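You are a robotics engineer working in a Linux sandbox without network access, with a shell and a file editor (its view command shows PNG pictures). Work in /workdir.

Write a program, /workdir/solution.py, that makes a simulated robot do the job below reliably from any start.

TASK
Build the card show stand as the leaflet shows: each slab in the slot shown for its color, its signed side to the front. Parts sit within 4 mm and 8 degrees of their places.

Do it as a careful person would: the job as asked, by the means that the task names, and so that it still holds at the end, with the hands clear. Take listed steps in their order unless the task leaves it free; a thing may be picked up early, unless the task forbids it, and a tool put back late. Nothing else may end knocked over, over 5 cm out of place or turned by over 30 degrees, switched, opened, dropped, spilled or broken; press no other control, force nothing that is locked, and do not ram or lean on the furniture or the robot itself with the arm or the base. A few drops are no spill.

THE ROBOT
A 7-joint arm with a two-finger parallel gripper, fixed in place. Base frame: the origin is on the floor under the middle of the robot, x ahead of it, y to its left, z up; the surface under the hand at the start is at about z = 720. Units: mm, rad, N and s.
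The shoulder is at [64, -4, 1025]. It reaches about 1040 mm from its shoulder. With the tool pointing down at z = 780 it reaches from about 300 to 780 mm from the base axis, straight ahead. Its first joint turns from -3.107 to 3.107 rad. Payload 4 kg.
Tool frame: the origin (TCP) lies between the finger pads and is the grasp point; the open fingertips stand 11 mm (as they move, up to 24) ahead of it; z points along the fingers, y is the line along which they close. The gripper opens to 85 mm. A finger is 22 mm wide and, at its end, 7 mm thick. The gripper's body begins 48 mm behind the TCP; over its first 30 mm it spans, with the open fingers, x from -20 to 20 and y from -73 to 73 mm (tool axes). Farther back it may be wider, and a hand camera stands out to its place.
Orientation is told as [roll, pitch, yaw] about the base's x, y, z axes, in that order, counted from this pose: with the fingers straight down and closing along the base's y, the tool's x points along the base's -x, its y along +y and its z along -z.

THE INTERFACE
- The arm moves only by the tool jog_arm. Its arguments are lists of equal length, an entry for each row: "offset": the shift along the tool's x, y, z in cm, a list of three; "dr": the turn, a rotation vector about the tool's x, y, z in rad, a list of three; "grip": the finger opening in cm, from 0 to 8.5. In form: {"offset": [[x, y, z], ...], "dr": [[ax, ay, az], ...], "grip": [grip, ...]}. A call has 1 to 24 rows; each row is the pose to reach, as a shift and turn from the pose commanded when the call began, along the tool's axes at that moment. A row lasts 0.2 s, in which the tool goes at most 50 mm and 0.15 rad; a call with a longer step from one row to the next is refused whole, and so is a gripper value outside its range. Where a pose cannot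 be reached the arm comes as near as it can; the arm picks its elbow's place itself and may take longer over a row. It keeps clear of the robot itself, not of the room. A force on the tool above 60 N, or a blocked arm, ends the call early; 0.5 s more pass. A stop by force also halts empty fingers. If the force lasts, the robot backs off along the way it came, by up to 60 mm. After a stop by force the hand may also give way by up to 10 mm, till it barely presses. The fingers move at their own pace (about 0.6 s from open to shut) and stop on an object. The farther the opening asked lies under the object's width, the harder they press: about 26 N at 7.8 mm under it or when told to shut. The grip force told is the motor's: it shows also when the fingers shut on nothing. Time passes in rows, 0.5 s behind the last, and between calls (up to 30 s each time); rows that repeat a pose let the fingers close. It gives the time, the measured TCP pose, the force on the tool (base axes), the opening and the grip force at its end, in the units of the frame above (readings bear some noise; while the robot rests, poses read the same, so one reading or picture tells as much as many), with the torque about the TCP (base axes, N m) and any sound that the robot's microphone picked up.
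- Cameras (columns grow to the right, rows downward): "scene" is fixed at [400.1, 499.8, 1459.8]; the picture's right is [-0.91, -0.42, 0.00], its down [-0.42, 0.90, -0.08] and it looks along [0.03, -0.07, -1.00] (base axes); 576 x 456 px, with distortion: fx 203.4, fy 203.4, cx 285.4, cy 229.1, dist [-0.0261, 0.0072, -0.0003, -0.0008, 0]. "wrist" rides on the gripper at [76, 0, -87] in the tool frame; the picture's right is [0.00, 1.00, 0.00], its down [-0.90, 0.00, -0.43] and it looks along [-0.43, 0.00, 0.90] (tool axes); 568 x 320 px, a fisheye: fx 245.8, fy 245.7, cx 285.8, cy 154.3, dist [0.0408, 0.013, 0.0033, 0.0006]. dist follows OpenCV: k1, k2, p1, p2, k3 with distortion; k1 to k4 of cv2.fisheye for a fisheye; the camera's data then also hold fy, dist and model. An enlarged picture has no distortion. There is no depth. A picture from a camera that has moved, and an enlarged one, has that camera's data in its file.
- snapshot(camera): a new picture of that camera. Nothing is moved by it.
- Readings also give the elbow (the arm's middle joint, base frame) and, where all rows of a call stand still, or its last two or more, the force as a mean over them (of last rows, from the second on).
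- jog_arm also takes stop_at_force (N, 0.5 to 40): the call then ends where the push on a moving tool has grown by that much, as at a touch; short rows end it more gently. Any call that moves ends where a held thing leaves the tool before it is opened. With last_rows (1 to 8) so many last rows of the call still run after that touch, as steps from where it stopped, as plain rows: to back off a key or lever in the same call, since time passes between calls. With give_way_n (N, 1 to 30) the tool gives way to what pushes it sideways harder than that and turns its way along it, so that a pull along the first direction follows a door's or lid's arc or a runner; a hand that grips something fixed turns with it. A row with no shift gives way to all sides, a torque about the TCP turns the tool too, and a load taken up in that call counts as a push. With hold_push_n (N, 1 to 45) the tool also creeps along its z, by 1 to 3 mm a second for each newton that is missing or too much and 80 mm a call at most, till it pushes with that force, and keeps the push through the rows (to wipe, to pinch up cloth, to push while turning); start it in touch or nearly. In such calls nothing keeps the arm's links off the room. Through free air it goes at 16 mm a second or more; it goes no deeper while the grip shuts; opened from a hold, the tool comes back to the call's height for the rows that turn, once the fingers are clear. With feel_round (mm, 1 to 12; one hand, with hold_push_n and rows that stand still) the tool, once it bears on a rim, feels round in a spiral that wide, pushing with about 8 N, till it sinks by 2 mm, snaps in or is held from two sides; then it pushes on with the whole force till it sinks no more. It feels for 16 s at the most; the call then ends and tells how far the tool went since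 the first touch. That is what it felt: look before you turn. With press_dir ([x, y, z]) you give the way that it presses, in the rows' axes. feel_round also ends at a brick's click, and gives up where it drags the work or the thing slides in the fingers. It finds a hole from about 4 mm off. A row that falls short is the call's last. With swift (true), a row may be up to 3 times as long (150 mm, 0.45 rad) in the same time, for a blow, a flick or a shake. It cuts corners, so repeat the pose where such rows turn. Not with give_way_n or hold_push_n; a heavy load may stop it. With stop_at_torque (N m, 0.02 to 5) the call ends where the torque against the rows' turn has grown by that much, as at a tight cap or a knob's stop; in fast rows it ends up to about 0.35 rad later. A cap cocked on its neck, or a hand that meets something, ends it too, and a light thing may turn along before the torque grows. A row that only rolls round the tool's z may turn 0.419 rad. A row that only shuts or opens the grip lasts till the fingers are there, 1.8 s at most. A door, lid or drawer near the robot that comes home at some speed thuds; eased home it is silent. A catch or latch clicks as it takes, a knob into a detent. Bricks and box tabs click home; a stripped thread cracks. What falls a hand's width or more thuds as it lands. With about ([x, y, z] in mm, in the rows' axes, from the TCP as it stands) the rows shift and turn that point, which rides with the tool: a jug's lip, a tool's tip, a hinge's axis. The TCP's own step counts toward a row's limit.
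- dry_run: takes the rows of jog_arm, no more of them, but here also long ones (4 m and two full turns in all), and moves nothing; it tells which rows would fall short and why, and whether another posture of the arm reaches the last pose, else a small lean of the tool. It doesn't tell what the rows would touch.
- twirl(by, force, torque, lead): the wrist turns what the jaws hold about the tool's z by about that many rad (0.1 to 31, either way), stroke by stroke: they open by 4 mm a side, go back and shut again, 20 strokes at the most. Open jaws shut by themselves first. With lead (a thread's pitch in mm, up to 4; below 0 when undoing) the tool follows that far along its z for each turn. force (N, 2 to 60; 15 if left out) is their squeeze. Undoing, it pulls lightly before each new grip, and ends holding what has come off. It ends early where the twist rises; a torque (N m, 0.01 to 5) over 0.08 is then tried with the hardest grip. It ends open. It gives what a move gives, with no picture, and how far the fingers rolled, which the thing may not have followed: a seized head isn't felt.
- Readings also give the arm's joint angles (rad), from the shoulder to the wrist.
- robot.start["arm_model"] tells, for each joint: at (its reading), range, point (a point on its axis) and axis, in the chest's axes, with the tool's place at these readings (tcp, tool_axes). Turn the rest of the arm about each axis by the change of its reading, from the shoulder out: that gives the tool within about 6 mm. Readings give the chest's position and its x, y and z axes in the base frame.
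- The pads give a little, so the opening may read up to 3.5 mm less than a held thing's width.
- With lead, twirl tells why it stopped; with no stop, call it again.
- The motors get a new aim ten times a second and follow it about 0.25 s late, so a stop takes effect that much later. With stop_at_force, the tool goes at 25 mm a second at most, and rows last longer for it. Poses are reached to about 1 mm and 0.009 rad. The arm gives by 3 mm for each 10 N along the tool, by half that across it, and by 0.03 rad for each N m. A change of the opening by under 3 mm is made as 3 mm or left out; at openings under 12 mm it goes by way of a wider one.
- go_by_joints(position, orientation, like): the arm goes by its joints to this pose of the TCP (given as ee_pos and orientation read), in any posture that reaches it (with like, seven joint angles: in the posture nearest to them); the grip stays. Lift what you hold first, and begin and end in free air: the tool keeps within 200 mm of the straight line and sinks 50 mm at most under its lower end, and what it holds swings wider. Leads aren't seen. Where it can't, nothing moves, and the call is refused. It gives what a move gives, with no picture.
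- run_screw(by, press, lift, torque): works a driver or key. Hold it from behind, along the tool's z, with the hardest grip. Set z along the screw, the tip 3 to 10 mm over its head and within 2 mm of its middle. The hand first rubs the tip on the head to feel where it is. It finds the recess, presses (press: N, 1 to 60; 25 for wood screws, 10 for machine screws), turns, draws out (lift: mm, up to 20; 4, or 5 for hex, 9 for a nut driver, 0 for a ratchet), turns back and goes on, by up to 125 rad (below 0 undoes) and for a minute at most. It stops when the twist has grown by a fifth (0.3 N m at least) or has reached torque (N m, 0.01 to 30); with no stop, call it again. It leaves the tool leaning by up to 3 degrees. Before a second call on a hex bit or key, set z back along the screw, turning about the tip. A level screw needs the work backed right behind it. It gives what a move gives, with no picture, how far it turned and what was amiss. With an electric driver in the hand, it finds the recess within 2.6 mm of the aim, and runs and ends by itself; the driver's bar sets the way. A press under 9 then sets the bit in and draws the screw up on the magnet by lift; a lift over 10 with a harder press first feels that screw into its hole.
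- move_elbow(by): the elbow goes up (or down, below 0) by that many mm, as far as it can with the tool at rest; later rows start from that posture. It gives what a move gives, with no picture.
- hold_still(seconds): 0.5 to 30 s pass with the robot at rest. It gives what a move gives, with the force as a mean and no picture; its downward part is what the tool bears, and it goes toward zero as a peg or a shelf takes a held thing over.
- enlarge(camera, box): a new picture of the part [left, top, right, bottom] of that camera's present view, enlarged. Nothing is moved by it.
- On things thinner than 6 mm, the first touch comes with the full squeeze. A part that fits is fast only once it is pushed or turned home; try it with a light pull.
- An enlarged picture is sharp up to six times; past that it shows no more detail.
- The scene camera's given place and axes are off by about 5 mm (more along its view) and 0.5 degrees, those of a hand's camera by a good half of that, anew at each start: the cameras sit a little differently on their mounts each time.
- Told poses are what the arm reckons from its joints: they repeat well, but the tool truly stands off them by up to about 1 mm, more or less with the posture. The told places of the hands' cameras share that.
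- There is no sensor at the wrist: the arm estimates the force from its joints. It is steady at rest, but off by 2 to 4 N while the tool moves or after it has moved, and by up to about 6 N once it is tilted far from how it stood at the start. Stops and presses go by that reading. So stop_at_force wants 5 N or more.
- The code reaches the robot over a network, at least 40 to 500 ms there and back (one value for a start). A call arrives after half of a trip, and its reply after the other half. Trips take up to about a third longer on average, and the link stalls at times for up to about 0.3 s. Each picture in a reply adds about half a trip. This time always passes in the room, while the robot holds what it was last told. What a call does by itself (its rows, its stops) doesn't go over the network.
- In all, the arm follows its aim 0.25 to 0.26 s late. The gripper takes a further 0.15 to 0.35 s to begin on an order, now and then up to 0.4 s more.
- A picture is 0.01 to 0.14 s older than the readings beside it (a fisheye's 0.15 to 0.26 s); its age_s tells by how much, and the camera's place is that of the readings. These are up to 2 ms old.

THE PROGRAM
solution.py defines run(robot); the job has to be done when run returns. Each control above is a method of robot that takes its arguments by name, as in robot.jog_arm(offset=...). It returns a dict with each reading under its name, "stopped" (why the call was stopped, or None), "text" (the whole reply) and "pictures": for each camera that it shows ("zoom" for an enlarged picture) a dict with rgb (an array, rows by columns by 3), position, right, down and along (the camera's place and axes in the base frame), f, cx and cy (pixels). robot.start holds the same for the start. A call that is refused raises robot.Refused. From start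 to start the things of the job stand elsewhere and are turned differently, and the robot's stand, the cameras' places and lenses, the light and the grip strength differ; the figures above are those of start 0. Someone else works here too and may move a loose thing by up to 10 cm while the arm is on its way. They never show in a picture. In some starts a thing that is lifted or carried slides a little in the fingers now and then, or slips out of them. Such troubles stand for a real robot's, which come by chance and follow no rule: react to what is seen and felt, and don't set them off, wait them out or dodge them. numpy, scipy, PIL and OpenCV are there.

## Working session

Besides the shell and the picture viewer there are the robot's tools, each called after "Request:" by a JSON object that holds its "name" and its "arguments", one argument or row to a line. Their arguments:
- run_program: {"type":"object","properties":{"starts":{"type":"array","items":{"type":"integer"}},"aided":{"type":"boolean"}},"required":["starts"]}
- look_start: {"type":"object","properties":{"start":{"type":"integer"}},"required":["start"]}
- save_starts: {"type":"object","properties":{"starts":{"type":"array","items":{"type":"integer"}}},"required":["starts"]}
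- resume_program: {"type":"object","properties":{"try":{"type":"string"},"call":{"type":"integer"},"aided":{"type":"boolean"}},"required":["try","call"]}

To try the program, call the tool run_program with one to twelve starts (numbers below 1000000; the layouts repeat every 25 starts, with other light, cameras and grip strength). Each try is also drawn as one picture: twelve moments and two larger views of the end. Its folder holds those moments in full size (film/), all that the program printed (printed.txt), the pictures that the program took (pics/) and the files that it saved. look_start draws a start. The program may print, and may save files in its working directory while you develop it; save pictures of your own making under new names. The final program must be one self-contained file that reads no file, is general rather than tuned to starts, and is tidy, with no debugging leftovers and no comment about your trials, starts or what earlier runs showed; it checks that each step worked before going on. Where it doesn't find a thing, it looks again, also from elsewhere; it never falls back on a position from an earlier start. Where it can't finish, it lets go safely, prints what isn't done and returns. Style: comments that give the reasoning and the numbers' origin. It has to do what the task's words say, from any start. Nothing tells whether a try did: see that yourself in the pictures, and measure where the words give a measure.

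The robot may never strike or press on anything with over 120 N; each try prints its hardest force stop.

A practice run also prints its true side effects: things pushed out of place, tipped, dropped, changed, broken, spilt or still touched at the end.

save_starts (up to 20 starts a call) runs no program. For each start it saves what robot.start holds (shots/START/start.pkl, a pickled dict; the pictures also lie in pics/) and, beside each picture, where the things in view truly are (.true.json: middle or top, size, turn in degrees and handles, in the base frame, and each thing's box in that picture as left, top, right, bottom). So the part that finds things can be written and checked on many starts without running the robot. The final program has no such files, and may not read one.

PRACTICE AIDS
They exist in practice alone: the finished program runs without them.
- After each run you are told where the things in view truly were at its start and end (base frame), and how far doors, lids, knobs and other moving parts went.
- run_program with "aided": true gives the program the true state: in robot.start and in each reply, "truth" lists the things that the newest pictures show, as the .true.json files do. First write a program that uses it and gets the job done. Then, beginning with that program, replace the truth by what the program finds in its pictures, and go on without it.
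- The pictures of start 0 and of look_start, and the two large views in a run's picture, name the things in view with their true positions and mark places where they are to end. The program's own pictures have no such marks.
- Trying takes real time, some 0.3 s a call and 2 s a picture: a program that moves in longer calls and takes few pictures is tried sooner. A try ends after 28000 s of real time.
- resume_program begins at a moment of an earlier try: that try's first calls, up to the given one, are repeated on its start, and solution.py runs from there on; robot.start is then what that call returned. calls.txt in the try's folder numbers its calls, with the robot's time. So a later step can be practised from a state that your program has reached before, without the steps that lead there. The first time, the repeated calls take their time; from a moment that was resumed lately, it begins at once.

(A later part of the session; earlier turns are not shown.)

```bash
cd /workdir && cat src/f_build.py | sed -n 1,400p
```

```text
# ----------------------------------------------------------------------------
# Keeping track of where everything is
# ----------------------------------------------------------------------------
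WIDE = (126, 0, 445, 319)         # the largest square of the hand camera's picture


def camera_at(eye, yaw, tilt):
    """The tool's pose that brings the camera there."""
    tool = tool_at((0, 0, 0), yaw, tilt)
    return shifted(tool, eye - put(tool, CAMERA_AT))


def facing(point, distance, yaw, tilt):
    """The tool's pose that has a point in the middle of the picture's free upper part."""
    sight = tool_at((0, 0, 0), yaw, tilt)[:3, :3] @ unit(np.array([-0.17, 0, 1]))
    return camera_at(point - sight * distance, yaw, tilt)


def best_fit(*fits):
    return max(fits, key=lambda f: f[1])


def leanings(shape, pose):
    """Where a part that stands in a slot may be: a slab may lean by 0.1 rad either way."""
    if shape.kind != "slab" or not upright(pose):
        return [pose]
    return [frame(pose[:3, 3], Z * heading(pose[:3, 0])) @ frame(turn=X * a)
            for a in np.linspace(-0.1, 0.1, 9)]


class Bench:
    """The arm and the things round it, with all the looking that they take."""

    def __init__(self, robot):
        self.arm = Arm(robot)
        self.base, self.parts = kit()
        self.rack, self.foam = Part("rack", rack_shape()), Part("foam", foam_shape())
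        self.held, self.grasp = None, None
        self.last_hold = None     # the tool's pose when the grasp was last measured
        self.calibrated = False

    def known(self, *leaving_out):
        """All things whose place is known, but for the one in the hand."""
        return [part for part in [self.base, self.rack, self.foam] + self.parts
                if part.pose is not None and part is not self.held and part not in leaving_out]

    def room(self, *leaving_out):
        return sum((part.solid() for part in self.known(*leaving_out)), Solid())

    def load(self):
        """The held part in the tool's axes."""
        return self.held.shape.solid.at(inv(self.grasp)) if self.held else Solid()

    def tip(self):
        """The point that leads the way, in the tool's axes."""
        return put(inv(self.grasp), self.held.shape.tip) if self.held else fingertip(self.arm.opening)

    def hiding(self, view, *leaving_out):
        return self.room(*leaving_out) + self.load().at(view.tool)

    def stand(self):
        """The wooden parts that are built so far, and their shape as a whole."""
        built, home = [p for p in [self.base] + self.parts if p.built], inv(self.base.pose)
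        members = [p for p in built if p.shape.kind != "slab"]
        slabs = sum((p.solid() for p in built if p not in members), Solid())
        return members, assembly([(p.shape, home @ p.pose) for p in members], slabs.at(home))

    def move_stand(self, pose):
        move = pose @ inv(self.base.pose)
        for part in [self.base] + [p for p in self.parts if p.built]:
            part.pose = move @ part.pose

    def cross_to(self, goal):
        """Goes up and across to over a pose. Returns the way down to it."""
        arm, tip = self.arm, self.tip()
        moving = hand(arm.width if self.held else arm.opening) + self.load()
        ways = route(arm.aim, goal, moving, tip, self.room(), arm.joints)
        if not arm.can_go(*ways):
            arm.untwist(tip)
            ways = route(arm.aim, goal, moving, tip, self.room(), arm.joints)
            if not arm.can_go(*ways):
                raise Trouble("a pose is out of reach")
        arm.go(*ways[:2])
        arm.raise_elbow()
        return ways[2]

    def travel(self, goal):
        self.arm.go(self.cross_to(within_reach(goal, self.tip(), 1)))

    # --- looking round -------------------------------------------------------
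    def sweep(self, bearings, side):
        """Pictures of the table within reach, from above everything on it (leaflet: 985)."""
        if abs(bearings[-1] - np.degrees(heading(self.arm.pose[:3, 3]))) < np.ptp(bearings) / 2:
            bearings = bearings[::-1]
        views = []
        for bearing in np.radians(bearings):
            eye = np.array([620 * np.cos(bearing), 620 * np.sin(bearing), 1185])
            self.travel(camera_at(eye, bearing + np.pi + side * np.pi / 2, 0.2))
            views.append(self.arm.look(box=WIDE))
        if self.arm.gain is None:
            self.arm.gain = np.median([view.balance() for view in views], axis=0)
        for view in views:
            view.gain = self.arm.gain
        return views

    def viewpoints(self, points, count, room, normal=None):
        """Tool poses that see these points from different sides, each as freely as can be.

        With a normal, the points are on a plate, either face of which is to be seen.
        """
        middle, options = points.mean(0), []
        for yaw, tilt, far in itertools.product(np.arange(16) * np.pi / 8,
                                                (-0.5, -0.15, 0.17, 0.5, 0.85, 1.1), (300, 400)):
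            tool = facing(middle, far, yaw, tilt)
            sight = unit(middle - put(tool, CAMERA_AT))
            squareness = 1 if normal is None else abs(sight @ normal)
            if squareness > 0.4 and strain(tool) < np.inf and hand(FULL_OPEN).at(tool).gap(room) >= 30:
                hidden = room.hides(put(tool, CAMERA_AT), points).mean()
                options.append((strain(tool) + 1.5 * hidden + far / 500 - min(squareness, 0.65), sight, tool))
        chosen = []
        while options and len(chosen) < count:
            chosen.append(min(options, key=lambda o: o[0] - min(
                [0.7] + [norm(o[1] - other[1]) for other in chosen])))
            options = [o for o in options if norm(o[1] - chosen[-1][1]) > 0.25]
        return [tool for _, _, tool in chosen]

    def look_from(self, tool, points):
        self.arm.opening = FULL_OPEN
        self.travel(tool)
        return self.arm.look((points[:, None] + 30 * np.array([X, Y, -X, -Y])).reshape(-1, 3))

    def views_round(self, points, count, room):
        tools = sorted(self.viewpoints(points, count, room), key=lambda tool: posture(tool)[2])
        return [self.look_from(tool, points) for tool in tools]

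    def find_stand(self, views):
        """Finds the base, with what is built on it. Returns whether it was found."""
        if self.base.pose is None:
            found = find(views, self.base.shape, Solid())
            self.base.pose = found[0] if found else None
            return bool(found)
        members, stand = self.stand()
        others = self.room(*members)
        pose = fit(views, stand, self.base.pose, resting(3, 0.02, 0.2), others, reach=4)[0]
        good, total = borne_out(views, stand, pose, others)
        found = [pose] if good > 0.6 * total else find(views, stand, Solid(), 1, pose[:3, 3])
        if found:
            self.move_stand(found[0])
        return bool(found)

    def calibrate(self):
        """Finds how the hand camera really sits, from the base's edges seen from six sides.

        Its told pose is out by some 3 mm and 0.3 degrees on each axis, far more than the joints' play.
        """
        base, views, poses = self.base, [], []
        first = np.sign(posture(self.arm.pose)[2])
        for turn, tilt in ((2.2, 0.2), (1.1, 0.2), (0, -0.25), (0, 0.55), (-1.1, 0.0), (-2.2, 0.2)):
            middle = base.pose[:3, 3]
            self.travel(facing(middle, 340, heading(middle) + np.pi + first * turn, tilt))
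            view = self.arm.look(base.solid().dots())
            pose = climb(view, base.shape, base.pose, [22, 22, 8, 0, 0, 0.06])[0]
            pose, mark = fit([view], base.shape, pose, [4, 4, 4, 0.01, 0.01, 0.02])
            if mark < 0.7:
                raise Trouble("the base is not where it was")
            views.append(view)
            poses.append(pose)
        seen = [Sighting(view, base.shape, pose, Solid(), 1.0) for view, pose in zip(views, poses)]

        def misses(values):
            mount, pose = frame(values[:3], values[3:6]), base.pose @ frame(values[6:9], values[9:12])
            return np.concatenate([s.misses(pose, shifted(s.view.pose @ mount, slack))
                                   for s, slack in zip(seen, values[12:].reshape(-1, 3))])

        # Unknowns: the mount, the base's pose, and the arm's own error at each view.
        prior = np.r_[[4] * 3, [0.01] * 3, 6, 6, 1.5, 0.002, 0.002, 0.03, [0.25] * 3 * len(views)]
        values = np.zeros(len(prior))
        for tolerance in (30, 3, 0.7):
            values = solve(misses, seen, prior, values, tolerance)
        if np.abs(values[12:]).max() > 1.5 or np.median(np.abs(misses(values))) > 0.3:
            raise Trouble("the views of the base do not agree")
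        self.arm.mount = self.arm.mount @ frame(values[:3], values[3:6])
        base.pose = base.pose @ frame(values[6:9], values[9:12])
        self.calibrated = True

    def forget(self, part):
        part.pose, part.built = None, False

    def check_parts(self, views):
        """Forgets the places of those things that the pictures do not show there."""
        for part in self.known(self.base)[::-1]:
            if not any(other.built and part in other.needs for other in self.parts):
                # A knock may leave the posts leaning in their holes, with all that they bear.
                sways = (0, 0.03, -0.03, 0.06, -0.06) if part.built else [0]
                if not any(self.still_there(part, views, sway) for sway in sways):
                    self.forget(part)

    def still_there(self, part, views, sway):
        shape, others = part.shape, self.room(part)
        pose = turned(part.pose, self.base.pose[:3, 0] * sway, [*part.pose[:2, 3], BASE_TOP])
        prior = resting(0.5 if part.built else 1.5, 0.01, 0.2)
        pose = best_fit(*(fit(views, shape, guess, prior, others)
                          for guess in (leanings(shape, pose) if part.built else [pose])))[0]
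        good, total = borne_out(views, shape, pose, others, False)
        if shape.kind == "slab" and total > 25 and good > 0.45 * total and not sway:
            part.pose = pose
        return total <= 25 or good > 0.45 * total

    def find_standing(self, views):
        """Looks for missing parts that stand as in the kit, and for the blocks that bear them."""
        lost = [part for part in self.parts if part.pose is None]
        stand = sum((part.solid() for part in self.known() if part.built), Solid())
        for shape in dict.fromkeys(part.shape for part in lost):
            alike = [part for part in lost if part.shape is shape]
            # What would reach into the stand does not stand at the kit's height.
            found = [pose for pose in find(views, shape, self.room(), len(alike))
                     if shape.solid.at(pose).gap(stand) > -2]
            # The nearer one first: it would be in the way of the other.
            for part, pose in zip(alike, sorted(found, key=lambda pose: norm(pose[:2, 3]))):
                part.pose, part.side_known = pose, shape.kind != "slab"
        for tray in (self.rack, self.foam):
            if tray.pose is None:
                self.find_tray(tray, views)

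    def find_tray(self, tray, views):
        shape, room = tray.shape, self.room()
        feet = np.reshape([part.pose[:3, 3] for part in self.parts if part in self.known() and not part.built
                           and (part.shape.kind == "slab") == (tray is self.rack)], (-1, 3))

        def holes_match(pose):
            """The foam's holes are on one side. They show, or else parts stand in them."""
            filled = Solid(shape.holes).at(pose).distance(feet) < 0
            return borne_out(views, shape, pose, room)[0] + 10 * filled.sum()

        for pose in find(views, shape, room, 1, np.median(feet, axis=0) if len(feet) else None):
            tray.pose = max((pose @ spin for spin in spins(2)), key=holes_match)

    def find_fallen(self, part, views, around):
        """Looks for a part that may lie in any way: first in these views, then from close by."""
        shape, room, wrong = part.shape, self.room(), Solid()
        alike = sum((p.solid() for p in self.known() if p.shape.colour == shape.colour), Solid())
        holes = sum((Solid(p.shape.holes).at(p.pose) for p in self.known()), Solid())
        for _ in range(2):
            pose, mark = hunt(views, shape, room + wrong, alike, holes, around, 450)
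            if mark < 0.2:
                return
            close = self.views_round(shape.solid.at(pose).dots()[::8], 4, room)
            middle = put(pose, shape.core)
            pose, mark = hunt(close, shape, room, alike, holes, middle, 160, [pose])
            if mark > 0.5:
                part.pose, part.side_known = pose, shape.kind != "slab"
                return self.read_label(part, close)
            wrong += Solid([(frame(middle), (50, 50, 25))])

    def read_label(self, part, views):
        """Names a slab's pose so that its signed side is -y, if the views tell."""
        if part.pose is not None and not part.side_known:
            votes = sum(signed_side(view, part.shape, part.pose, self.room(part)) for view in views)
            part.side_known = votes != 0
            if votes < 0:
                part.pose = part.pose @ frame(turn=Z * np.pi)

    def look_for_label(self, part):
        """Looks at a slab's faces, to learn which is signed; the other slabs are read on the way."""
        def cap(slab):
            return put(slab.pose, slab.shape.core + np.outer([-26, 0, 26], X) - Z * 5)

        if part.pose is None or part.side_known:
            return
        for tool in self.viewpoints(cap(part), 3, self.room(part), part.pose[:3, 1]):
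            unread = [slab for slab in self.known() if not slab.side_known
                      and norm(slab.pose[:3, 3] - part.pose[:3, 3]) < 200]
            view = self.look_from(tool, np.vstack([cap(slab) for slab in unread]))
            for slab in unread:
                self.read_label(slab, [view])
            if part.side_known:
                return

    def note_built(self, part):
        """Counts a part as built if it sits in its joint, the right way round."""
        if part.pose is not None and part.side_known and all(p.built for p in part.needs):
            for turn in part.seat.turns:
                off = part.offset(part.pose @ turn)
                if norm(off[:3, 3]) < 3 and norm(turn_of(off)) < 0.14:
                    part.pose, part.built = part.pose @ turn, True

    def survey(self, around):
        """Finds the stand and all parts; where one is missing, looks again from elsewhere.

        around: where a missing part is most likely to be.
        """
        views, stand_found = [], False
        self.arm.opening = FULL_OPEN
        for bearings, side in ((np.arange(0, 76, 15), 1), (np.arange(-22, 100, 15), -1)):
            views += self.sweep(bearings, side)
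            if not stand_found:
                stand_found = self.find_stand(views)
                if not stand_found:
                    continue
                if not self.calibrated:
                    self.calibrate()
                for view in views:
                    view.pose = view.tool @ self.arm.mount
                self.check_parts(views)
            self.find_standing(views)
            for part in self.parts:
                if part.pose is None and (around is not None or side < 0):
                    self.find_fallen(part, views, self.base.pose[:3, 3] if around is None else around)
            if all(part.pose is not None for part in self.parts):
                break
        if not stand_found:
            raise Trouble("the base is not to be seen")
        for part in self.parts:
            self.look_for_label(part)
            self.note_built(part)

    # --- looking closely -----------------------------------------------------
    def see_loose(self, part):
        """Measures a part that is about to be picked up. Returns whether it had shifted."""
        shape, before = part.shape, part.pose
        view, others, prior = self.arm.look(part.solid().dots()), self.room(part), resting(2.5, 0.05, 0.3)
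        if np.sum(~shape.faint[visible(view, shape, before, others)[0]]) < 20:
            return False          # the palm hides a lying slab's cap: the last measure has to do
        pose, mark = fit([view], shape, before, prior, others, reach=3.0)
        if mark < 0.92:
            near = [climb(view, shape, before, resting(12, 0.2, 0), others)[0]]
            pose, mark = best_fit((pose, mark), *(fit([view], shape, guess, prior, others)
                                                  for guess in near + leanings(shape, before)))
        if mark < 0.6:
            self.forget(part)
            raise Trouble(f"the {part.name} is not where it was")
        part.pose = pose
        return stride(before, pose, 5.0, 0.07) > 1

    def see_stand(self, view):
        """Measures the stand anew: the arm's reckoning changes a little with its posture."""
        members, stand = self.stand()
        others, pose = self.hiding(view, *members), self.base.pose
        if len(visible(view, stand, pose, others)[0]) < 20:
            return
        pose, mark = fit([view], stand, pose, resting(1.5, 0.008, 0.4), others)
        if mark < 0.7:
            near = climb(view, stand, self.base.pose, resting(15, 0.1, 0), others)[0]
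            pose, mark = best_fit((pose, mark), fit([view], stand, near, resting(2, 0.02), others))
        if mark < 0.55:
            raise Trouble("the stand is not where it was")
        self.move_stand(pose)

    def see_held(self, view):
        """Measures how the part sits in the fingers. Returns whether it has slid.

        Seen end-on, its pitch is hard to tell. But its weight can only draw it downward
        between the pads, so the ways that were down since the last look are searched first.
        """
        shape, others, pose = self.held.shape, self.room(), view.tool @ inv(self.grasp)
        pivot = self.grasp @ frame(fingertip(self.arm.width) - Z * 8)
        now, then = (unit(-tool[2, :3] * (X + Z)) for tool in (view.tool, self.last_hold))
        downs = unit(np.linspace(now, then, 1 + round(norm(now - then) / 0.15)))
        self.last_hold, tries = view.tool, []
        for slide, down in [(0, now), *itertools.product(np.arange(1.5, 30, 1.5), downs)]:
            prior = [*np.hypot([0.12, 0.3, 0.12], down * (1.5 if slide else 0.3)), 0.001, 0.001, 0.002]
            found, mark = fit([view], shape, shifted(pose, view.tool[:3, :3] @ down * slide),
                              prior, others, pivot, 1.2)
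            tries.append((found, mark - 0.04 * (slide > 0) - 0.002 * slide - 0.06 * norm(down - now)))
            if slide == 0 and mark > 0.88:
                break
        found, mark = best_fit(*tries)
        if mark < 0.7:
            # It may have swivelled, or be held by so little that it leans between the pads.
            loose = [2, 0.3, 2, 0.01, 0.03, 0.002]
            searches = ((pose, [30, 0, 30, 0, 0.3, 0]), (found, [3, 0, 5, 0.06, 0.08, 0]),
                        (pose, [2, 0, 2, 0, 0.8, 0]))
            near = [climb(view, shape, start, spread, others, pivot)[0] for start, spread in searches]
            free, better = best_fit(*(fit([view], shape, guess, loose, others, pivot) for guess in near))
            if better > mark + 0.1:
                found, mark = free, better - 0.1
        if mark < 0.55:
            raise Trouble(f"the {self.held.name} is not in the hand as it was")
        self.grasp = inv(found) @ view.tool
        return stride(pose, found, 2.0, 0.02) > 1

    def see_joint(self, seat, *more_points):
        """One picture of the held part and its seat, so that the camera's errors cancel.

        Returns whether either had shifted.
        """
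        before, carrier = seat.pose(), seat.carrier
        around = put(before, self.held.shape.tip + Z * seat.depth) + 55 * np.array([X, Y, -X, -Y])
        view = self.arm.look(np.vstack([put(self.arm.pose, self.load().dots()), around, *more_points]))
        slid = self.see_held(view)
        if carrier.built:
            self.see_stand(view)
        if carrier is not self.base and seat.depth:
            prior = resting(0.4, 0.003, 0.3) if carrier.built else resting(1.5, 0.01, 0.3)
            carrier.pose = fit([view], carrier.shape, carrier.pose, prior, self.hiding(view, carrier),
                               reach=1.5 if carrier.built else 2.5)[0]
        return slid or stride(before, seat.pose(), 3.0, 0.02) > 1
```

```bash
cd /workdir && cat src/f_build.py | sed -n 400,771p
```

```text
    def see_built(self, part, views):
        """Measures a part in the stand. Returns its pose, and the mark that the views give it."""
        shape, target, others = part.shape, part.seat.pose(), self.room(part)
        pivot, lean = frame(shape.tip), 0.02 if shape.kind == "post" else 0.1
        seated = [0.7, 0.5, 0.5, 0.015, 0.005, 0.01]      # about the play of a joint
        pose, mark = best_fit(*(fit(views, shape, guess, seated, others, pivot, 2.0)
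                                for guess in leanings(shape, target)))
        if mark < 0.75:
            # It may have stuck on its way down.
            near = [climb(view, shape, shifted(target, Z * 8), [2, 2, 12, 1.5 * lean, 0.06, 0.02],
                          others, pivot)[0] for view in views]
            high, better = best_fit(*(fit(views, shape, guess, [0.7, 0.7, 4, lean, 0.02, 0.01], others, pivot)
                                      for guess in near))
            if better > mark + 0.1:
                return high, better
        return pose, mark


# ----------------------------------------------------------------------------
# The job
# ----------------------------------------------------------------------------
# Where a blocked part is tried next, along and across its joint, in mm.
PECKS = ((0, 0), (0, 0), (0.9, 0), (-0.9, 0), (0, 0.9), (0, -0.9), (1.8, 0), (-1.8, 0))
ATTEMPTS = 8              # grips on one part; turning a fallen one round takes up to three
TROUBLES, SEARCHES = 25, 2    # fresh starts in all, and for parts that were not found


class Builder(Bench):
    def __init__(self, robot):
        super().__init__(robot)
        self.failed = []          # tool poses at which a grip did not work out
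        self.setbacks = 0         # with the present grip

    def in_the_way(self, part, seat):
        """The loose parts that take up a seat's room."""
        solid = part.shape.solid.at(seat.pose())
        return [other for other in self.parts if other in self.known(part) and not other.built
                and solid.gap(other.solid(), LEAST_GAP) < LEAST_GAP]

    def seat_lists(self, part, to_stand=True):
        """Where a part can go, best first: in the stand, or where it can be taken anew."""
        shape = part.shape

        def free(seats):
            return [seat for seat in seats if not self.in_the_way(part, seat)]

        def plain(*turns):
            tops = [top for top in (self.foam, self.base) if top.pose is not None]
            return plain_seats(shape, [frame(turn=t * np.pi / 2) for t in turns], tops, self.room(part))

        if to_stand and part.side_known and all(p.built for p in part.needs):
            yield free([part.seat])
        if shape.kind == "slab" and self.rack.pose is not None:
            yield free([Seat(self.rack, frame((x, y, -RACK_DEEP)), spins(2), RACK_DEEP)
                        for x, y in RACK_SLOTS])
        if shape.kind == "post" and self.foam.pose is not None:
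            yield free([Seat(self.foam, frame((x, y, 0)), spins(4), FOOT) for x, y in FOAM_HOLES])
        yield plain(*{"slab": [X, -X], "post": [X], "rail": [0 * X]}[shape.kind])
        if shape.kind == "rail":
            yield plain(Y, -Y)        # stood on its end, it can be laid down on any side

    def pick(self, part):
        """Grips a part and lifts it clear. Where it has been moved meanwhile, the grip is planned anew."""
        arm = self.arm
        part.attempts += 1
        for _ in range(4):
            grip = plan_grip(part, self.seat_lists(part), self.room(part), self.failed)
            if grip is None:
                self.push(part)
                raise Trouble(f"the {part.name} could not be gripped where it was")
            self.failed.append(part.pose @ grip.grasp)
            arm.opening = grip.opening
            self.travel(straight(part.pose @ grip.grasp, fingertip(grip.opening), grip.approach)(1))
            outside, gripped = arm.aim, False
            try:
                gripped = not self.see_loose(part) and self.close_on(part, grip)
            finally:
                if not gripped:
                    arm.grip(grip.opening)
                    arm.feel(line(arm.aim, outside), 25)
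            self.failed.pop()
            if gripped:
                break
        else:
            raise Trouble(f"the {part.name} keeps shifting")
        # The pads centre the part and square it; the rest of its pose stays as it was seen.
        slip = inv(grip.grasp) @ inv(part.pose) @ arm.pose
        self.grasp = grip.grasp @ frame(slip[:3, 3] * (X + Z), turn_of(slip) * Y)
        self.held, self.last_hold, self.setbacks, part.built = part, arm.pose, 0, False
        for shift in grip.shifts:
            if not arm.feel(line(arm.aim, shifted(arm.aim, shift)), 18):
                raise Trouble(f"the {part.name} does not come out")

    def close_on(self, part, grip):
        """Feels its way round the part and grips it. False if a last look shows it has shifted."""
        arm, tip = self.arm, fingertip(grip.opening)
        for start, end in ((1, 0.2), (0.2, 0)):
            way = straight(part.pose @ grip.grasp, tip, grip.approach)
            arm.go(line(arm.aim, way(start)))
            arm.settle(tip, put(way(start), tip))
            # A touch in the last 2 mm is with what the part lies on.
            if not arm.feel(stretch(way, start, end), 12) and norm(put(arm.pose, tip) - put(way(0), tip)) > 2:
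                raise Trouble(f"the fingers met something on the way to the {part.name}")
            if end and self.see_loose(part):
                return False
        arm.settle(tip, put(way(0), tip))
        arm.grip(0)
        if not -3.5 < arm.width - width_of(part.shape, grip.grasp) < 1.5:
            raise Trouble(f"the fingers missed the {part.name}")
        return True

    def push(self, part):
        """Pushes a fallen part to where it may be gripped. Gives the part up if that can't be done."""
        arm, in_hole = self.arm, part.shape.kind != "rail" and upright(part.pose)
        plan = None if in_hole else plan_push(part, self.room(part), self.failed)
        if plan is None:
            part.attempts = ATTEMPTS
            return
        first, last = plan
        self.failed.append(first)
        arm.opening, above = 0, shifted(first, Z * 30)
        self.travel(above)
        self.forget(part)
        arm.feel(line(arm.aim, first), 7, step=3.0)
        behind = arm.aim
        arm.feel(line(behind, last @ inv(first) @ behind), 10)
        arm.go(line(arm.aim, shifted(behind, Z * LEAST_GAP)))

    def best_placing(self):
        part = self.held
        for seats in self.seat_lists(part, self.setbacks < 2):
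            placing = cheapest(placings(part, seats, self.grasp, self.room()))[1]
            if placing:
                return placing
        self.setbacks += 3
        raise Trouble(f"the {part.name} can't be put in as it is held")

    def carry(self):
        """Brings the held part over its seat, with a look from above before coming down."""
        arm = self.arm
        for _ in range(5):
            placing = self.best_placing()
            self.cross_to(placing.pose(-40) @ self.grasp)
            if self.see_joint(placing.seat, placing.seat.carrier.solid().dots()):
                continue
            hover, tip = placing.pose(-HOVER) @ self.grasp, self.tip()
            rise = put(arm.aim, tip)[2] - put(hover, tip)[2]
            way = column(hover, tip, rise)
            arm.go(line(arm.aim, way(1)), stretch(way, 1, 25 / rise))
            # Should the part have slid since, it touches early.
            if arm.feel(stretch(way, 25 / rise, 0), 10):
                return placing
            arm.go(column(arm.aim, tip, 25))
        raise Trouble(f"the {self.held.name} keeps shifting")

    def insert(self, placing):
        """Feels the part into its seat; where it bears on the rim, looks and tries again.

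        Returns False if the part or the seat has shifted so that the way needs planning anew.
        """
        arm, tip = self.arm, self.held.shape.tip
        for peck in PECKS:
            if self.see_joint(placing.seat):
                return False
            aside = placing.seat.pose()[:3, :2] @ peck
            over, inside = shifted(placing.pose(-2.5), aside), placing.pose(placing.depth)
            if not arm.feel(line(arm.aim, over @ self.grasp), 12):
                raise Trouble(f"the {self.held.name} touches too early")
            arm.settle(self.tip(), put(over, tip))
            # On a plain top it goes on until it touches.
            way = put(inside, tip) + aside - put(over, tip) - Z * 6 * (not placing.depth)
            start = arm.aim
            arm.feel(line(start, shifted(start, way)), 7, step=2.0)
            self.check_grip()
            if put(arm.pose, self.tip())[2] < put(inside, tip)[2] + max(0.45 * placing.depth, 2):
                return True
            arm.go(line(arm.aim, shifted(start, Z * (HOVER - 2.5))))
        raise Trouble(f"the {self.held.name} does not go in")

    def check_grip(self):
        if self.arm.width < width_of(self.held.shape, self.grasp) - 3.5:
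            raise Trouble(f"the {self.held.name} slipped out of the fingers")

    def release(self, placing):
        arm, part = self.arm, self.held
        drift = (arm.pose - placing.pose(placing.depth) @ self.grasp)[:3, 3] * (X + Y)
        parting = shifted(placing.parting(self.grasp), drift)
        arm.grip(placing.opening)
        self.held, part.pose = None, placing.seat.pose()
        if placing.seat is not part.seat:
            part.pose = part.pose @ placing.spin
        if placing.guided:
            arm.follow(samples(line(arm.aim, parting), 4.0, 0.03)[1:])
        # The fingers have to be clear of the part's top before their opening changes again.
        under = part.solid().dots()[:, 2].max() - hand(placing.opening).at(arm.aim).dots()[:, 2].min()
        arm.go(column(arm.aim, self.tip(), max(LOOK_RISE, under + 15)))

    def check_built(self, part, views):
        part.built = False
        part.pose, mark = self.see_built(part, views)
        self.note_built(part)
        if mark < 0.55 or not part.built:
            self.forget(part)
            raise Trouble(f"the {part.name} is not in its place")

    def deliver(self):
        """Puts the held part in the stand, or else down where it can be taken in a better way."""
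        part = self.held
        for _ in range(4):
            placing = self.carry()
            if self.insert(placing):
                break
        else:
            raise Trouble(f"the {part.name} keeps shifting")
        self.release(placing)
        if placing.seat is part.seat:
            view = self.arm.look(part.solid().dots())
            self.see_stand(view)
            self.check_built(part, [view])

    def set_down(self):
        """Lowers what the fingers hold, however it sits there, on a free top, and lets go."""
        arm, room = self.arm, self.room()
        spots = [put(top.pose, (x, y, 0)) for top in (self.foam, self.base) if top.pose is not None
                 for x in (-60, 0, 60) for y in (-40, 0, 40)]
        tools = [tool_at(spot + Z * 90, yaw) for spot in spots for yaw in np.arange(8) * np.pi / 4]
        moving = hand(FULL_OPEN) + self.load()
        # The most room round the hand and the part's foot, at the least strain.
        tool = min(tools, key=lambda t: strain(t) - min(
            room.distance(t[:3, 3] - Z * np.array([[0], [30]])).min(),
            moving.at(shifted(t, Z * 70)).gap(room, 60)) / 30)
        self.travel(shifted(tool, Z * 110))
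        arm.feel(column(arm.aim, fingertip(0), tool[2, 3] - 64 - arm.aim[2, 3]), 7, step=4.0)
        arm.grip(arm.width + 20)

    def straighten(self, part):
        """Stands a leaning slab upright: the parted fingers take its top and guide it over the slot."""
        arm, room, opened = self.arm, self.room(part), hand(STRADDLE)
        tip, target = fingertip(STRADDLE), part.seat.pose()
        top = Z * (SLAB_HIGH - 7)
        lean = put(part.pose, top) - put(target, top)

        def work_out(first, last):
            return squeeze(room, (line(first, last), opened), (column(first, tip, 110), opened),
                           (column(last, tip, 110), opened)), (first, last)

        options, rolls = [], (0, 0.09, -0.09, 0.17, 0.25)
        for yaw, tilt, roll in itertools.product((0, np.pi), np.arange(-3, 4) / 5, rolls):
            tool = target @ frame(top, X * roll) @ tool_at((0, 0, 0), yaw, tilt) @ frame(-tip)
            # It rests on the finger toward which it leans, 2.75 mm off their middle.
            first, last = shifted(tool, lean), shifted(tool, -1.8 * unit(lean))
            options.append((abs(tilt) + 2 * abs(roll) + strain(first, last),
                            functools.partial(work_out, first, last)))
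        poses = cheapest(options)[1]
        if poses is None:
            self.forget(part)
            raise Trouble(f"the {part.name} leans and can't be reached")
        arm.opening, way = STRADDLE, column(poses[0], tip, 20)
        self.travel(way(1))
        arm.settle(tip, put(way(1), tip))
        if arm.feel(stretch(way, 1, 0), 8):
            arm.follow(samples(line(arm.aim, poses[1]), 2.0, 0.03)[1:], rest=4)
        arm.go(column(arm.aim, tip, LOOK_RISE))

    def inspect(self):
        """Looks the finished stand over. Returns the slabs that lean by over 1.7 degrees.

        That much puts a slab's top 4 mm and its middle 2 mm off its place.
        """
        slabs = [part for part in self.parts if part.shape.kind == "slab"]
        caps = np.vstack([put(part.seat.pose(), part.shape.core + np.outer([-40, 0, 40], X))
                          for part in slabs])
        views = self.views_round(caps + Z * 16, 3, self.room())
        for view in views:
            # The stand itself tells where the camera was, so that all views agree.
            before = self.base.pose
            self.see_stand(view)
            view.pose = before @ inv(self.base.pose) @ view.pose
            self.move_stand(before)
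        for part in slabs:
            self.check_built(part, views)
        return [part for part in slabs if norm(turn_of(part.offset())[:2]) > 0.03]

    def recover(self):
        """Gets clear after a step that did not work out. Returns where things may have fallen.

        Returns None where the part is still well held and another try is due.
        """
        arm, part = self.arm, self.held
        around = put(arm.pose, self.tip())
        arm.read(arm.call("hold_still", seconds=1.0))
        if part and arm.width < 2:
            self.held = None
            self.forget(part)
        arm.feel(column(arm.aim, self.tip(), 40), 25, step=10.0)
        if self.held:
            self.setbacks += 1
            if self.setbacks < 4 and arm.width > width_of(part.shape, self.grasp) - 3.5:
                return None
            self.set_down()
            around, self.held = put(arm.pose, self.tip()), None
            self.forget(part)
        arm.go(column(arm.aim, self.tip(), max(1000 - arm.aim[2, 3], 0)))
        return around

    def next_part(self):
        """The leaflet's next part, or what lies in its place; a later one where it can't be had."""
        for part in self.parts:
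            if not part.built and part.pose is not None and all(p.built for p in part.needs):
                part = (self.in_the_way(part, part.seat) + [part])[0]
                if part.attempts < ATTEMPTS:
                    return part
        return None

    def work(self):
        """Builds on until all is done or a step does not work out. Returns what is not in place."""
        while self.held or self.next_part():
            if not self.held:
                part = self.next_part()
                self.look_for_label(part)
                self.pick(part)
            self.deliver()
        if all(part.built for part in self.parts):
            leaning = self.inspect()
            for _ in range(4):
                for part in leaning:
                    self.straighten(part)
                leaning = leaning and self.inspect()
            return leaning
        return [part for part in self.parts if not part.built]

    def build(self):
        """Returns the parts that are not in their places."""
        troubled, searches = False, 0
        for _ in range(TROUBLES):
            try:
                around = self.recover() if troubled else None
                if not self.held:
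                    self.survey(around)
                missing = self.work()
                # With the other parts out of the way, one that was hidden may show.
                unseen = [part.name for part in missing if part.pose is None]
                if not unseen or searches == SEARCHES:
                    return missing
                searches += 1
                raise Trouble(f"the {unseen[0]} was not found")
            except (Trouble, ValueError) as trouble:
                # ValueError is what numpy makes of a picture that leaves a fit without data.
                print(f"Trying again: {trouble}.")
                troubled = True
        return [part for part in self.parts if not part.built] or self.parts

    def leave(self):
        """Lets go of anything still held and lifts the hand clear."""
        if self.held:
            self.set_down()
            self.held = None
        self.arm.go(column(self.arm.aim, self.tip(), max(HIGH - self.arm.aim[2, 3], 0)))


def run(robot):
    builder = Builder(robot)
    missing = builder.build()
    try:
        builder.leave()
    except Trouble as trouble:
        print(f"The hand may not be clear: {trouble}.")
    if missing:
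        print("Not done:", ", ".join(part.name for part in missing))
    else:
        print("The stand is built.")
```

```bash
cd /workdir && cat src/d_motion.py
```

```text
# ----------------------------------------------------------------------------
# What the arm can reach, and paths
# ----------------------------------------------------------------------------
SHOULDER = np.array([60.0, 0.0, 1025.0])      # these four follow from the arm's model
UPPER_ARM, FOREARM, WRIST = 421.0, 314.0, 309.0
DOWN = frame(turn=Y * np.pi)                  # the tool at orientation [0, 0, 0]
HIGH = 1080.0                                 # over the finished stand (1002), with 50 mm to sink


class Trouble(Exception):
    """A step has not worked out. The part is then looked for and tried anew."""


def tool_at(at, yaw=0.0, tilt=0.0):
    """The tool pointing down with its camera opposite the heading `yaw`.

    The tilt is about the closing line; above 0 the camera looks more steeply down.
    """
    return frame(at, Z * yaw) @ DOWN @ frame(turn=Y * tilt)


def elbow_for(tool):
    """The elbow's highest place for this pose of the tool, its axis, and the wrist's place."""
    way = put(tool, -Z * WRIST) - SHOULDER
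    cosine = (UPPER_ARM ** 2 + way @ way - FOREARM ** 2) / (2 * UPPER_ARM * norm(way))
    lift, axis = np.arccos(np.clip(cosine, -1, 1)), unit(np.cross(Z, way))
    upper_arm = UPPER_ARM * (np.cos(lift) * unit(way) + np.sin(lift) * np.cross(unit(way), axis))
    return SHOULDER + upper_arm, axis, SHOULDER + way


def posture(tool):
    """With the elbow up: shoulder to wrist in mm, the wrist's bend, and joints 7 and 5."""
    elbow, elbow_axis, wrist = elbow_for(tool)
    far, forearm = norm(wrist - SHOULDER), unit(wrist - elbow)
    # The wrist bends backward rather than turn round.
    hinge = np.cross(forearm, tool[:3, 2])
    hinge *= 1 if hinge @ elbow_axis > 0 else -1
    return (far, np.arccos(forearm @ tool[:3, 2]), wrap(heading(hinge @ tool[:3, :3]) + np.pi / 2),
            np.arctan2(hinge @ np.cross(elbow_axis, forearm), hinge @ elbow_axis))


def excess(tool):
    """Below 0 the pose is in easy reach; at 1 the arm is stretched or its wrist bent right in.

    The wrist reaches 735 mm and bends by 2.04 rad.
    """
    far, bend = posture(tool)[:2]
    return max((far - 718) / 10, (bend - 1.9) / 0.07)


def reachable(tool):
    """The elbow folds to 243 mm, and the last joint ends at 3.05 rad."""
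    far, _, roll, _ = posture(tool)
    return excess(tool) <= 1 and far > 270 and abs(roll) < 3.02


def within_reach(tool, tip, allowed):
    """The pose, leaned toward the robot about the tip (tool axes) till its excess is allowed."""
    if excess(tool) <= allowed:
        return tool
    about = put(tool, tip)
    axis = unit(np.cross(about - SHOULDER, put(tool, -Z * WRIST) - SHOULDER))
    low, high = 0.0, 1.0
    for _ in range(10):
        lean = (low + high) / 2
        low, high = (lean, high) if excess(turned(tool, axis * lean, about)) > allowed else (low, lean)
    return turned(tool, axis * high, about)


def straight(tool, tip, shift):
    """The way from a pose on which the tip makes this shift, as a function of 0 to 1."""
    allowed = max(excess(tool), 0)
    return lambda share: within_reach(shifted(tool, shift * share), tip, allowed)


def column(tool, tip, rise):
    return straight(tool, tip, Z * rise)


def stretch(way, start, end):
    return lambda share: way(start + (end - start) * share)


def swing(a, b, tip, joints):
    """The way from a to b on an arc round the robot, as a function of 0 to 1.

    The hand turns that way round on which the last joint does not meet its stop.
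    """
    def numbers(tool):
        lean = np.cross(-Z, tool[:3, 2])
        lean = unit(lean) * np.arctan2(norm(lean), -tool[2, 2])
        x, y, z = put(tool, tip) - SHOULDER
        yaw = heading(-(frame(turn=-lean) @ tool)[:3, 0])
        return np.array([np.hypot(x, y), np.arctan2(y, x), z, yaw, *lean])

    first, change = numbers(a), numbers(b) - numbers(a)
    # Joints 5 and 7 together twist the hand, and joint 3 takes over some of it.
    now = joints[6] + joints[4] + 0.5 * joints[2]
    now += wrap(sum(posture(a)[2:]) - now)
    expected = sum(posture(b)[2:]) - now + change[1]
    change[3] = expected + wrap(change[3] - expected)
    allowed = max(excess(a), excess(b), 0)

    def way(share):
        radius, bearing, z, yaw, *lean = first + change * share
        at = SHOULDER + [radius * np.cos(bearing), radius * np.sin(bearing), z]
        return within_reach(frame(at, lean) @ tool_at((0, 0, 0), yaw) @ frame(-tip), tip, allowed)
    return way


def line(a, b):
    return lambda share: between(a, b, share)


def stride(a, b, shift, turn):
    """The step from a to b as a multiple of the allowed shift or turn."""
    step = inv(a) @ b
    return max(norm(step[:3, 3]) / shift, norm(turn_of(step)) / turn)


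def samples(way, shift=10.0, turn=0.06, eased=False):
    """Poses along a way, no farther apart than this. Eased, they start and end slowly."""
    count = max(1, int(np.ceil(stride(way(0), way(1), shift, turn))))
    while True:
        shares = np.linspace(0, 1, count + 1)
        if eased:
            speed = np.minimum(1, np.minimum(np.arange(count) + 1, count - np.arange(count)) / 2.5)
            shares = np.r_[0, np.cumsum(speed)] / speed.sum()
        poses = [way(share) for share in shares]
        worst = max(stride(p, q, shift, turn) for p, q in zip(poses, poses[1:]))
        if worst <= 1:
            return poses
        if count > 400:
            raise Trouble("no smooth path")
        count = int(count * min(worst, 2)) + 1


def route(start, goal, moving, tip, room, joints):
    """Up, across and down, at the lowest height that passes everything by 25 mm."""
    heights = np.array([put(pose, tip)[2] for pose in (start, goal)])
    height = heights.max()
    margin = 25.0
    while height < 1300:
        up, down = column(start, tip, height - heights[0]), column(goal, tip, height - heights[1])
        across = swing(up(1), down(1), tip, joints)
        if all(moving.at(pose).gap(room, margin) >= margin for pose in samples(across, 25, 0.15)):
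            return [up, across, stretch(down, 1, 0)]
        height += 15
    raise Trouble("no clear path")


# ----------------------------------------------------------------------------
# The arm
# ----------------------------------------------------------------------------
class Arm:
    """Moves the tool. Rows count from the pose last commanded, so that pose is kept here."""

    def __init__(self, robot):
        self.robot = robot
        self.read(robot.start)
        self.aim, self.opening = self.pose, min(self.width, FULL_OPEN)
        camera = robot.start["pictures"]["wrist"]
        axes = np.array([camera["right"], camera["down"], camera["along"]], float).T
        self.mount = inv(self.pose) @ frame(camera["position"], Rotation.from_matrix(axes).as_rotvec())
        self.gain, self.model, self.stuck = None, robot.start["arm_model"], False

    def read(self, reply):
        turn = Rotation.from_euler("xyz", reply["orientation"]).as_rotvec()
        self.pose = frame(reply["ee_pos"], turn) @ DOWN
        self.width, self.force = reply["width"], np.array(reply["force"], float)
        self.joints, self.elbow = reply["joint angles"], reply["elbow"]
        self.stopped, self.fell_short = reply["stopped"], "out of reach" in reply["text"]

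    def call(self, control, **arguments):
        try:
            return getattr(self.robot, control)(**arguments)
        except self.robot.Refused as refusal:
            raise Trouble(f"{control} was refused ({refusal})") from refusal

    def rows(self, poses):
        steps, turns = inv(self.aim) @ np.array(poses), [0 * Z]
        for turn in map(turn_of, steps):
            # Past half a turn, the rotation vector has to grow on rather than flip.
            turns.append(min(turn, turn - 2 * np.pi * unit(turn), key=lambda t: norm(t - turns[-1])))
        return {"offset": (steps[:, :3, 3] / 10).tolist(), "dr": np.array(turns[1:]).tolist(),
                "grip": [self.opening / 10] * len(steps)}

    def can_go(self, *ways):
        """Asks the robot whether it can follow the ways from its present posture.

        A forearm that has turned over (joint 5) leaves the wrist little room, so that never does.
        """
        if self.stuck or abs(self.joints[4]) > 2.2:
            return False
        poses = [pose for way in ways for pose in samples(way, 60.0, 0.3)[1:]]
        try:
            reply = self.call("dry_run", **self.rows(poses[::-(1 + len(poses) // 24)][::-1]))
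        except Trouble:
            return False
        return not re.search(r"row \d", str(reply.get("would fall short")))

    def follow(self, poses, rest=2, **options):
        """Runs through the poses and rests at the last. False if the call was cut short."""
        poses = list(poses) + [poses[-1]] * rest
        # At most 20 rows, so that no call turns by more than half a turn.
        for part in np.array_split(np.array(poses), 1 + (len(poses) - 1) // 20):
            rows = self.rows(part)
            self.read(self.call("jog_arm", **rows, **options))
            turning = norm(rows["dr"], axis=1).max() > 0.004
            self.aim = part[-1]
            if self.stopped or stride(self.aim, self.pose, 6.0, 0.035) > (1 if self.fell_short else 4):
                self.aim = self.pose if turning else shifted(self.aim, (self.pose - self.aim)[:3, 3])
                if "left the tool" in (self.stopped or ""):
                    raise Trouble("the part slipped out of the fingers")
                return False
        return True

    def go(self, *ways):
        """Follows the ways through free air, at 200 mm/s at most."""
        poses = [self.aim] + [pose for way in ways if stride(way(0), way(1), 0.02, 1e-4) > 1
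                              for pose in samples(way, 40.0, 0.14, eased=True)[1:]]
        if len(poses) == 1 or self.follow(poses[1:]):
            return
        why, self.stuck = self.stopped or "out of reach", not self.stopped
        if self.stuck:
            # From a joint's stop, the one sure way is back.
            passed = poses[:1 + np.argmin([stride(pose, self.pose, 40.0, 0.14) for pose in poses])]
            self.follow(samples(line(self.aim, passed[-1]), 40.0, 0.14) + passed[::-1])
        raise Trouble(f"a move was cut short ({why})")

    def raise_elbow(self):
        """As the hand turns, the elbow swings out and sinks, toward the things on the table."""
        sunk = elbow_for(self.aim)[0][2] - self.elbow[2]
        if sunk > 40:
            self.read(self.call("move_elbow", by=float(min(sunk - 10, 400))))

    def tool_for(self, joints):
        """The tool's pose at these joint angles, by the arm's model."""
        model = self.model
        tool = frame(model["tcp"], Rotation.from_matrix(np.transpose(model["tool_axes"])).as_rotvec())
        for angle, at, axis, point in list(zip(joints, model["at"], model["axis"], model["point"]))[::-1]:
            tool = turned(tool, np.multiply(axis, angle - at), point)
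        return shifted(tool, SHOULDER * Z)

    def by_joints(self, joints, tool=None, halvings=3):
        """Takes up a posture. Where the robot finds no way there, it goes in two halves."""
        tool = self.tool_for(joints) if tool is None else tool
        angles = Rotation.from_matrix((tool @ inv(DOWN))[:3, :3]).as_euler("xyz")
        try:
            self.read(self.call("go_by_joints", position=tool[:3, 3].tolist(), orientation=angles.tolist(),
                                like=[float(angle) for angle in joints]))
        except Trouble:
            if not halvings:
                raise
            self.by_joints(np.add(joints, self.joints) / 2, None, halvings - 1)
            self.by_joints(joints, tool, halvings - 1)
        self.aim = self.pose

    def untwist(self, tip):
        """Takes up the plain posture, with the elbow up and the tool down, high over the table.

        The forearm and the hand turn back while the wrist is straight, so that nothing swings wide.
        """
        rise = max(HIGH - put(self.aim, tip)[2], 0)
        self.follow(samples(column(self.aim, tip, rise), 30.0, 0.1))
        bearing, (*_, forearm, bend, roll) = heading(self.aim[:3, 3]), self.joints
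        straightened = np.array([bearing, 0, 0, 2, forearm, np.copysign(0.15, bend), roll])
        for joints in ((straightened + self.joints) / 2, straightened, straightened * [1, 1, 1, 1, 0, 1, 0]):
            self.by_joints(joints)
        plain = tool_at((380 * np.cos(bearing), 380 * np.sin(bearing), HIGH), bearing + np.pi) @ frame(-tip)
        self.by_joints([bearing, 0.1, 0, 1.5, 0, 1.5, 0], plain)
        self.stuck = False

    def feel(self, way, force, step=5.0):
        """Follows a way slowly. False if it met that much force.

        The reading is off by up to 6 N. So 7 N is the lightest touch that can be felt,
        10 to 12 N guard a move that should touch nothing, 18 to 25 N one that may rub.
        """
        return self.follow(samples(way, step, 0.03)[1:], rest=1, stop_at_force=force)

    def settle(self, tip, at):
        """Brings the tip (tool axes) onto a point, by shifts alone.

        The wrist's joints stick by up to 0.005 rad, so small turns would not be followed.
        """
        for _ in range(3):
            miss = at - put(self.pose, tip)
            if norm(miss[:2]) < 0.25 and abs(miss[2]) < 0.6:
                break
            self.follow([shifted(self.aim, miss * 0.9)], rest=1)

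    def grip(self, opening):
        self.opening = float(np.clip(opening, 0, FULL_OPEN))
        self.follow([self.aim], rest=1)

    def look(self, points=None, box=None):
        """An enlarged picture from the hand camera: of a box, or of these points."""
        if box is None:
            seen = put(inv(self.pose @ self.mount), points)
            off = np.hypot(seen[:, 0], seen[:, 1])[:, None] + 1e-9
            pixels = seen[:, :2] / off * np.arctan2(off, seen[:, 2:]) * 250 + [286, 154]
            # Beyond this frame an enlargement is stretched too much to be of use.
            pixels = np.clip(pixels, [110, 8], [460, 312])
            low, high = pixels.min(0) - 8, pixels.max(0) + 8
            size = np.clip((high - low).max(), 90, 318)
            low = np.clip((low + high - size) / 2, 0, np.array([567, 319]) - size)
            box = [*low, *(low + size)]
        picture = self.call("enlarge", camera="wrist", box=[int(v) for v in box])["pictures"]["zoom"]
        return View(picture, self.mount, self.pose, self.width, self.gain)
```

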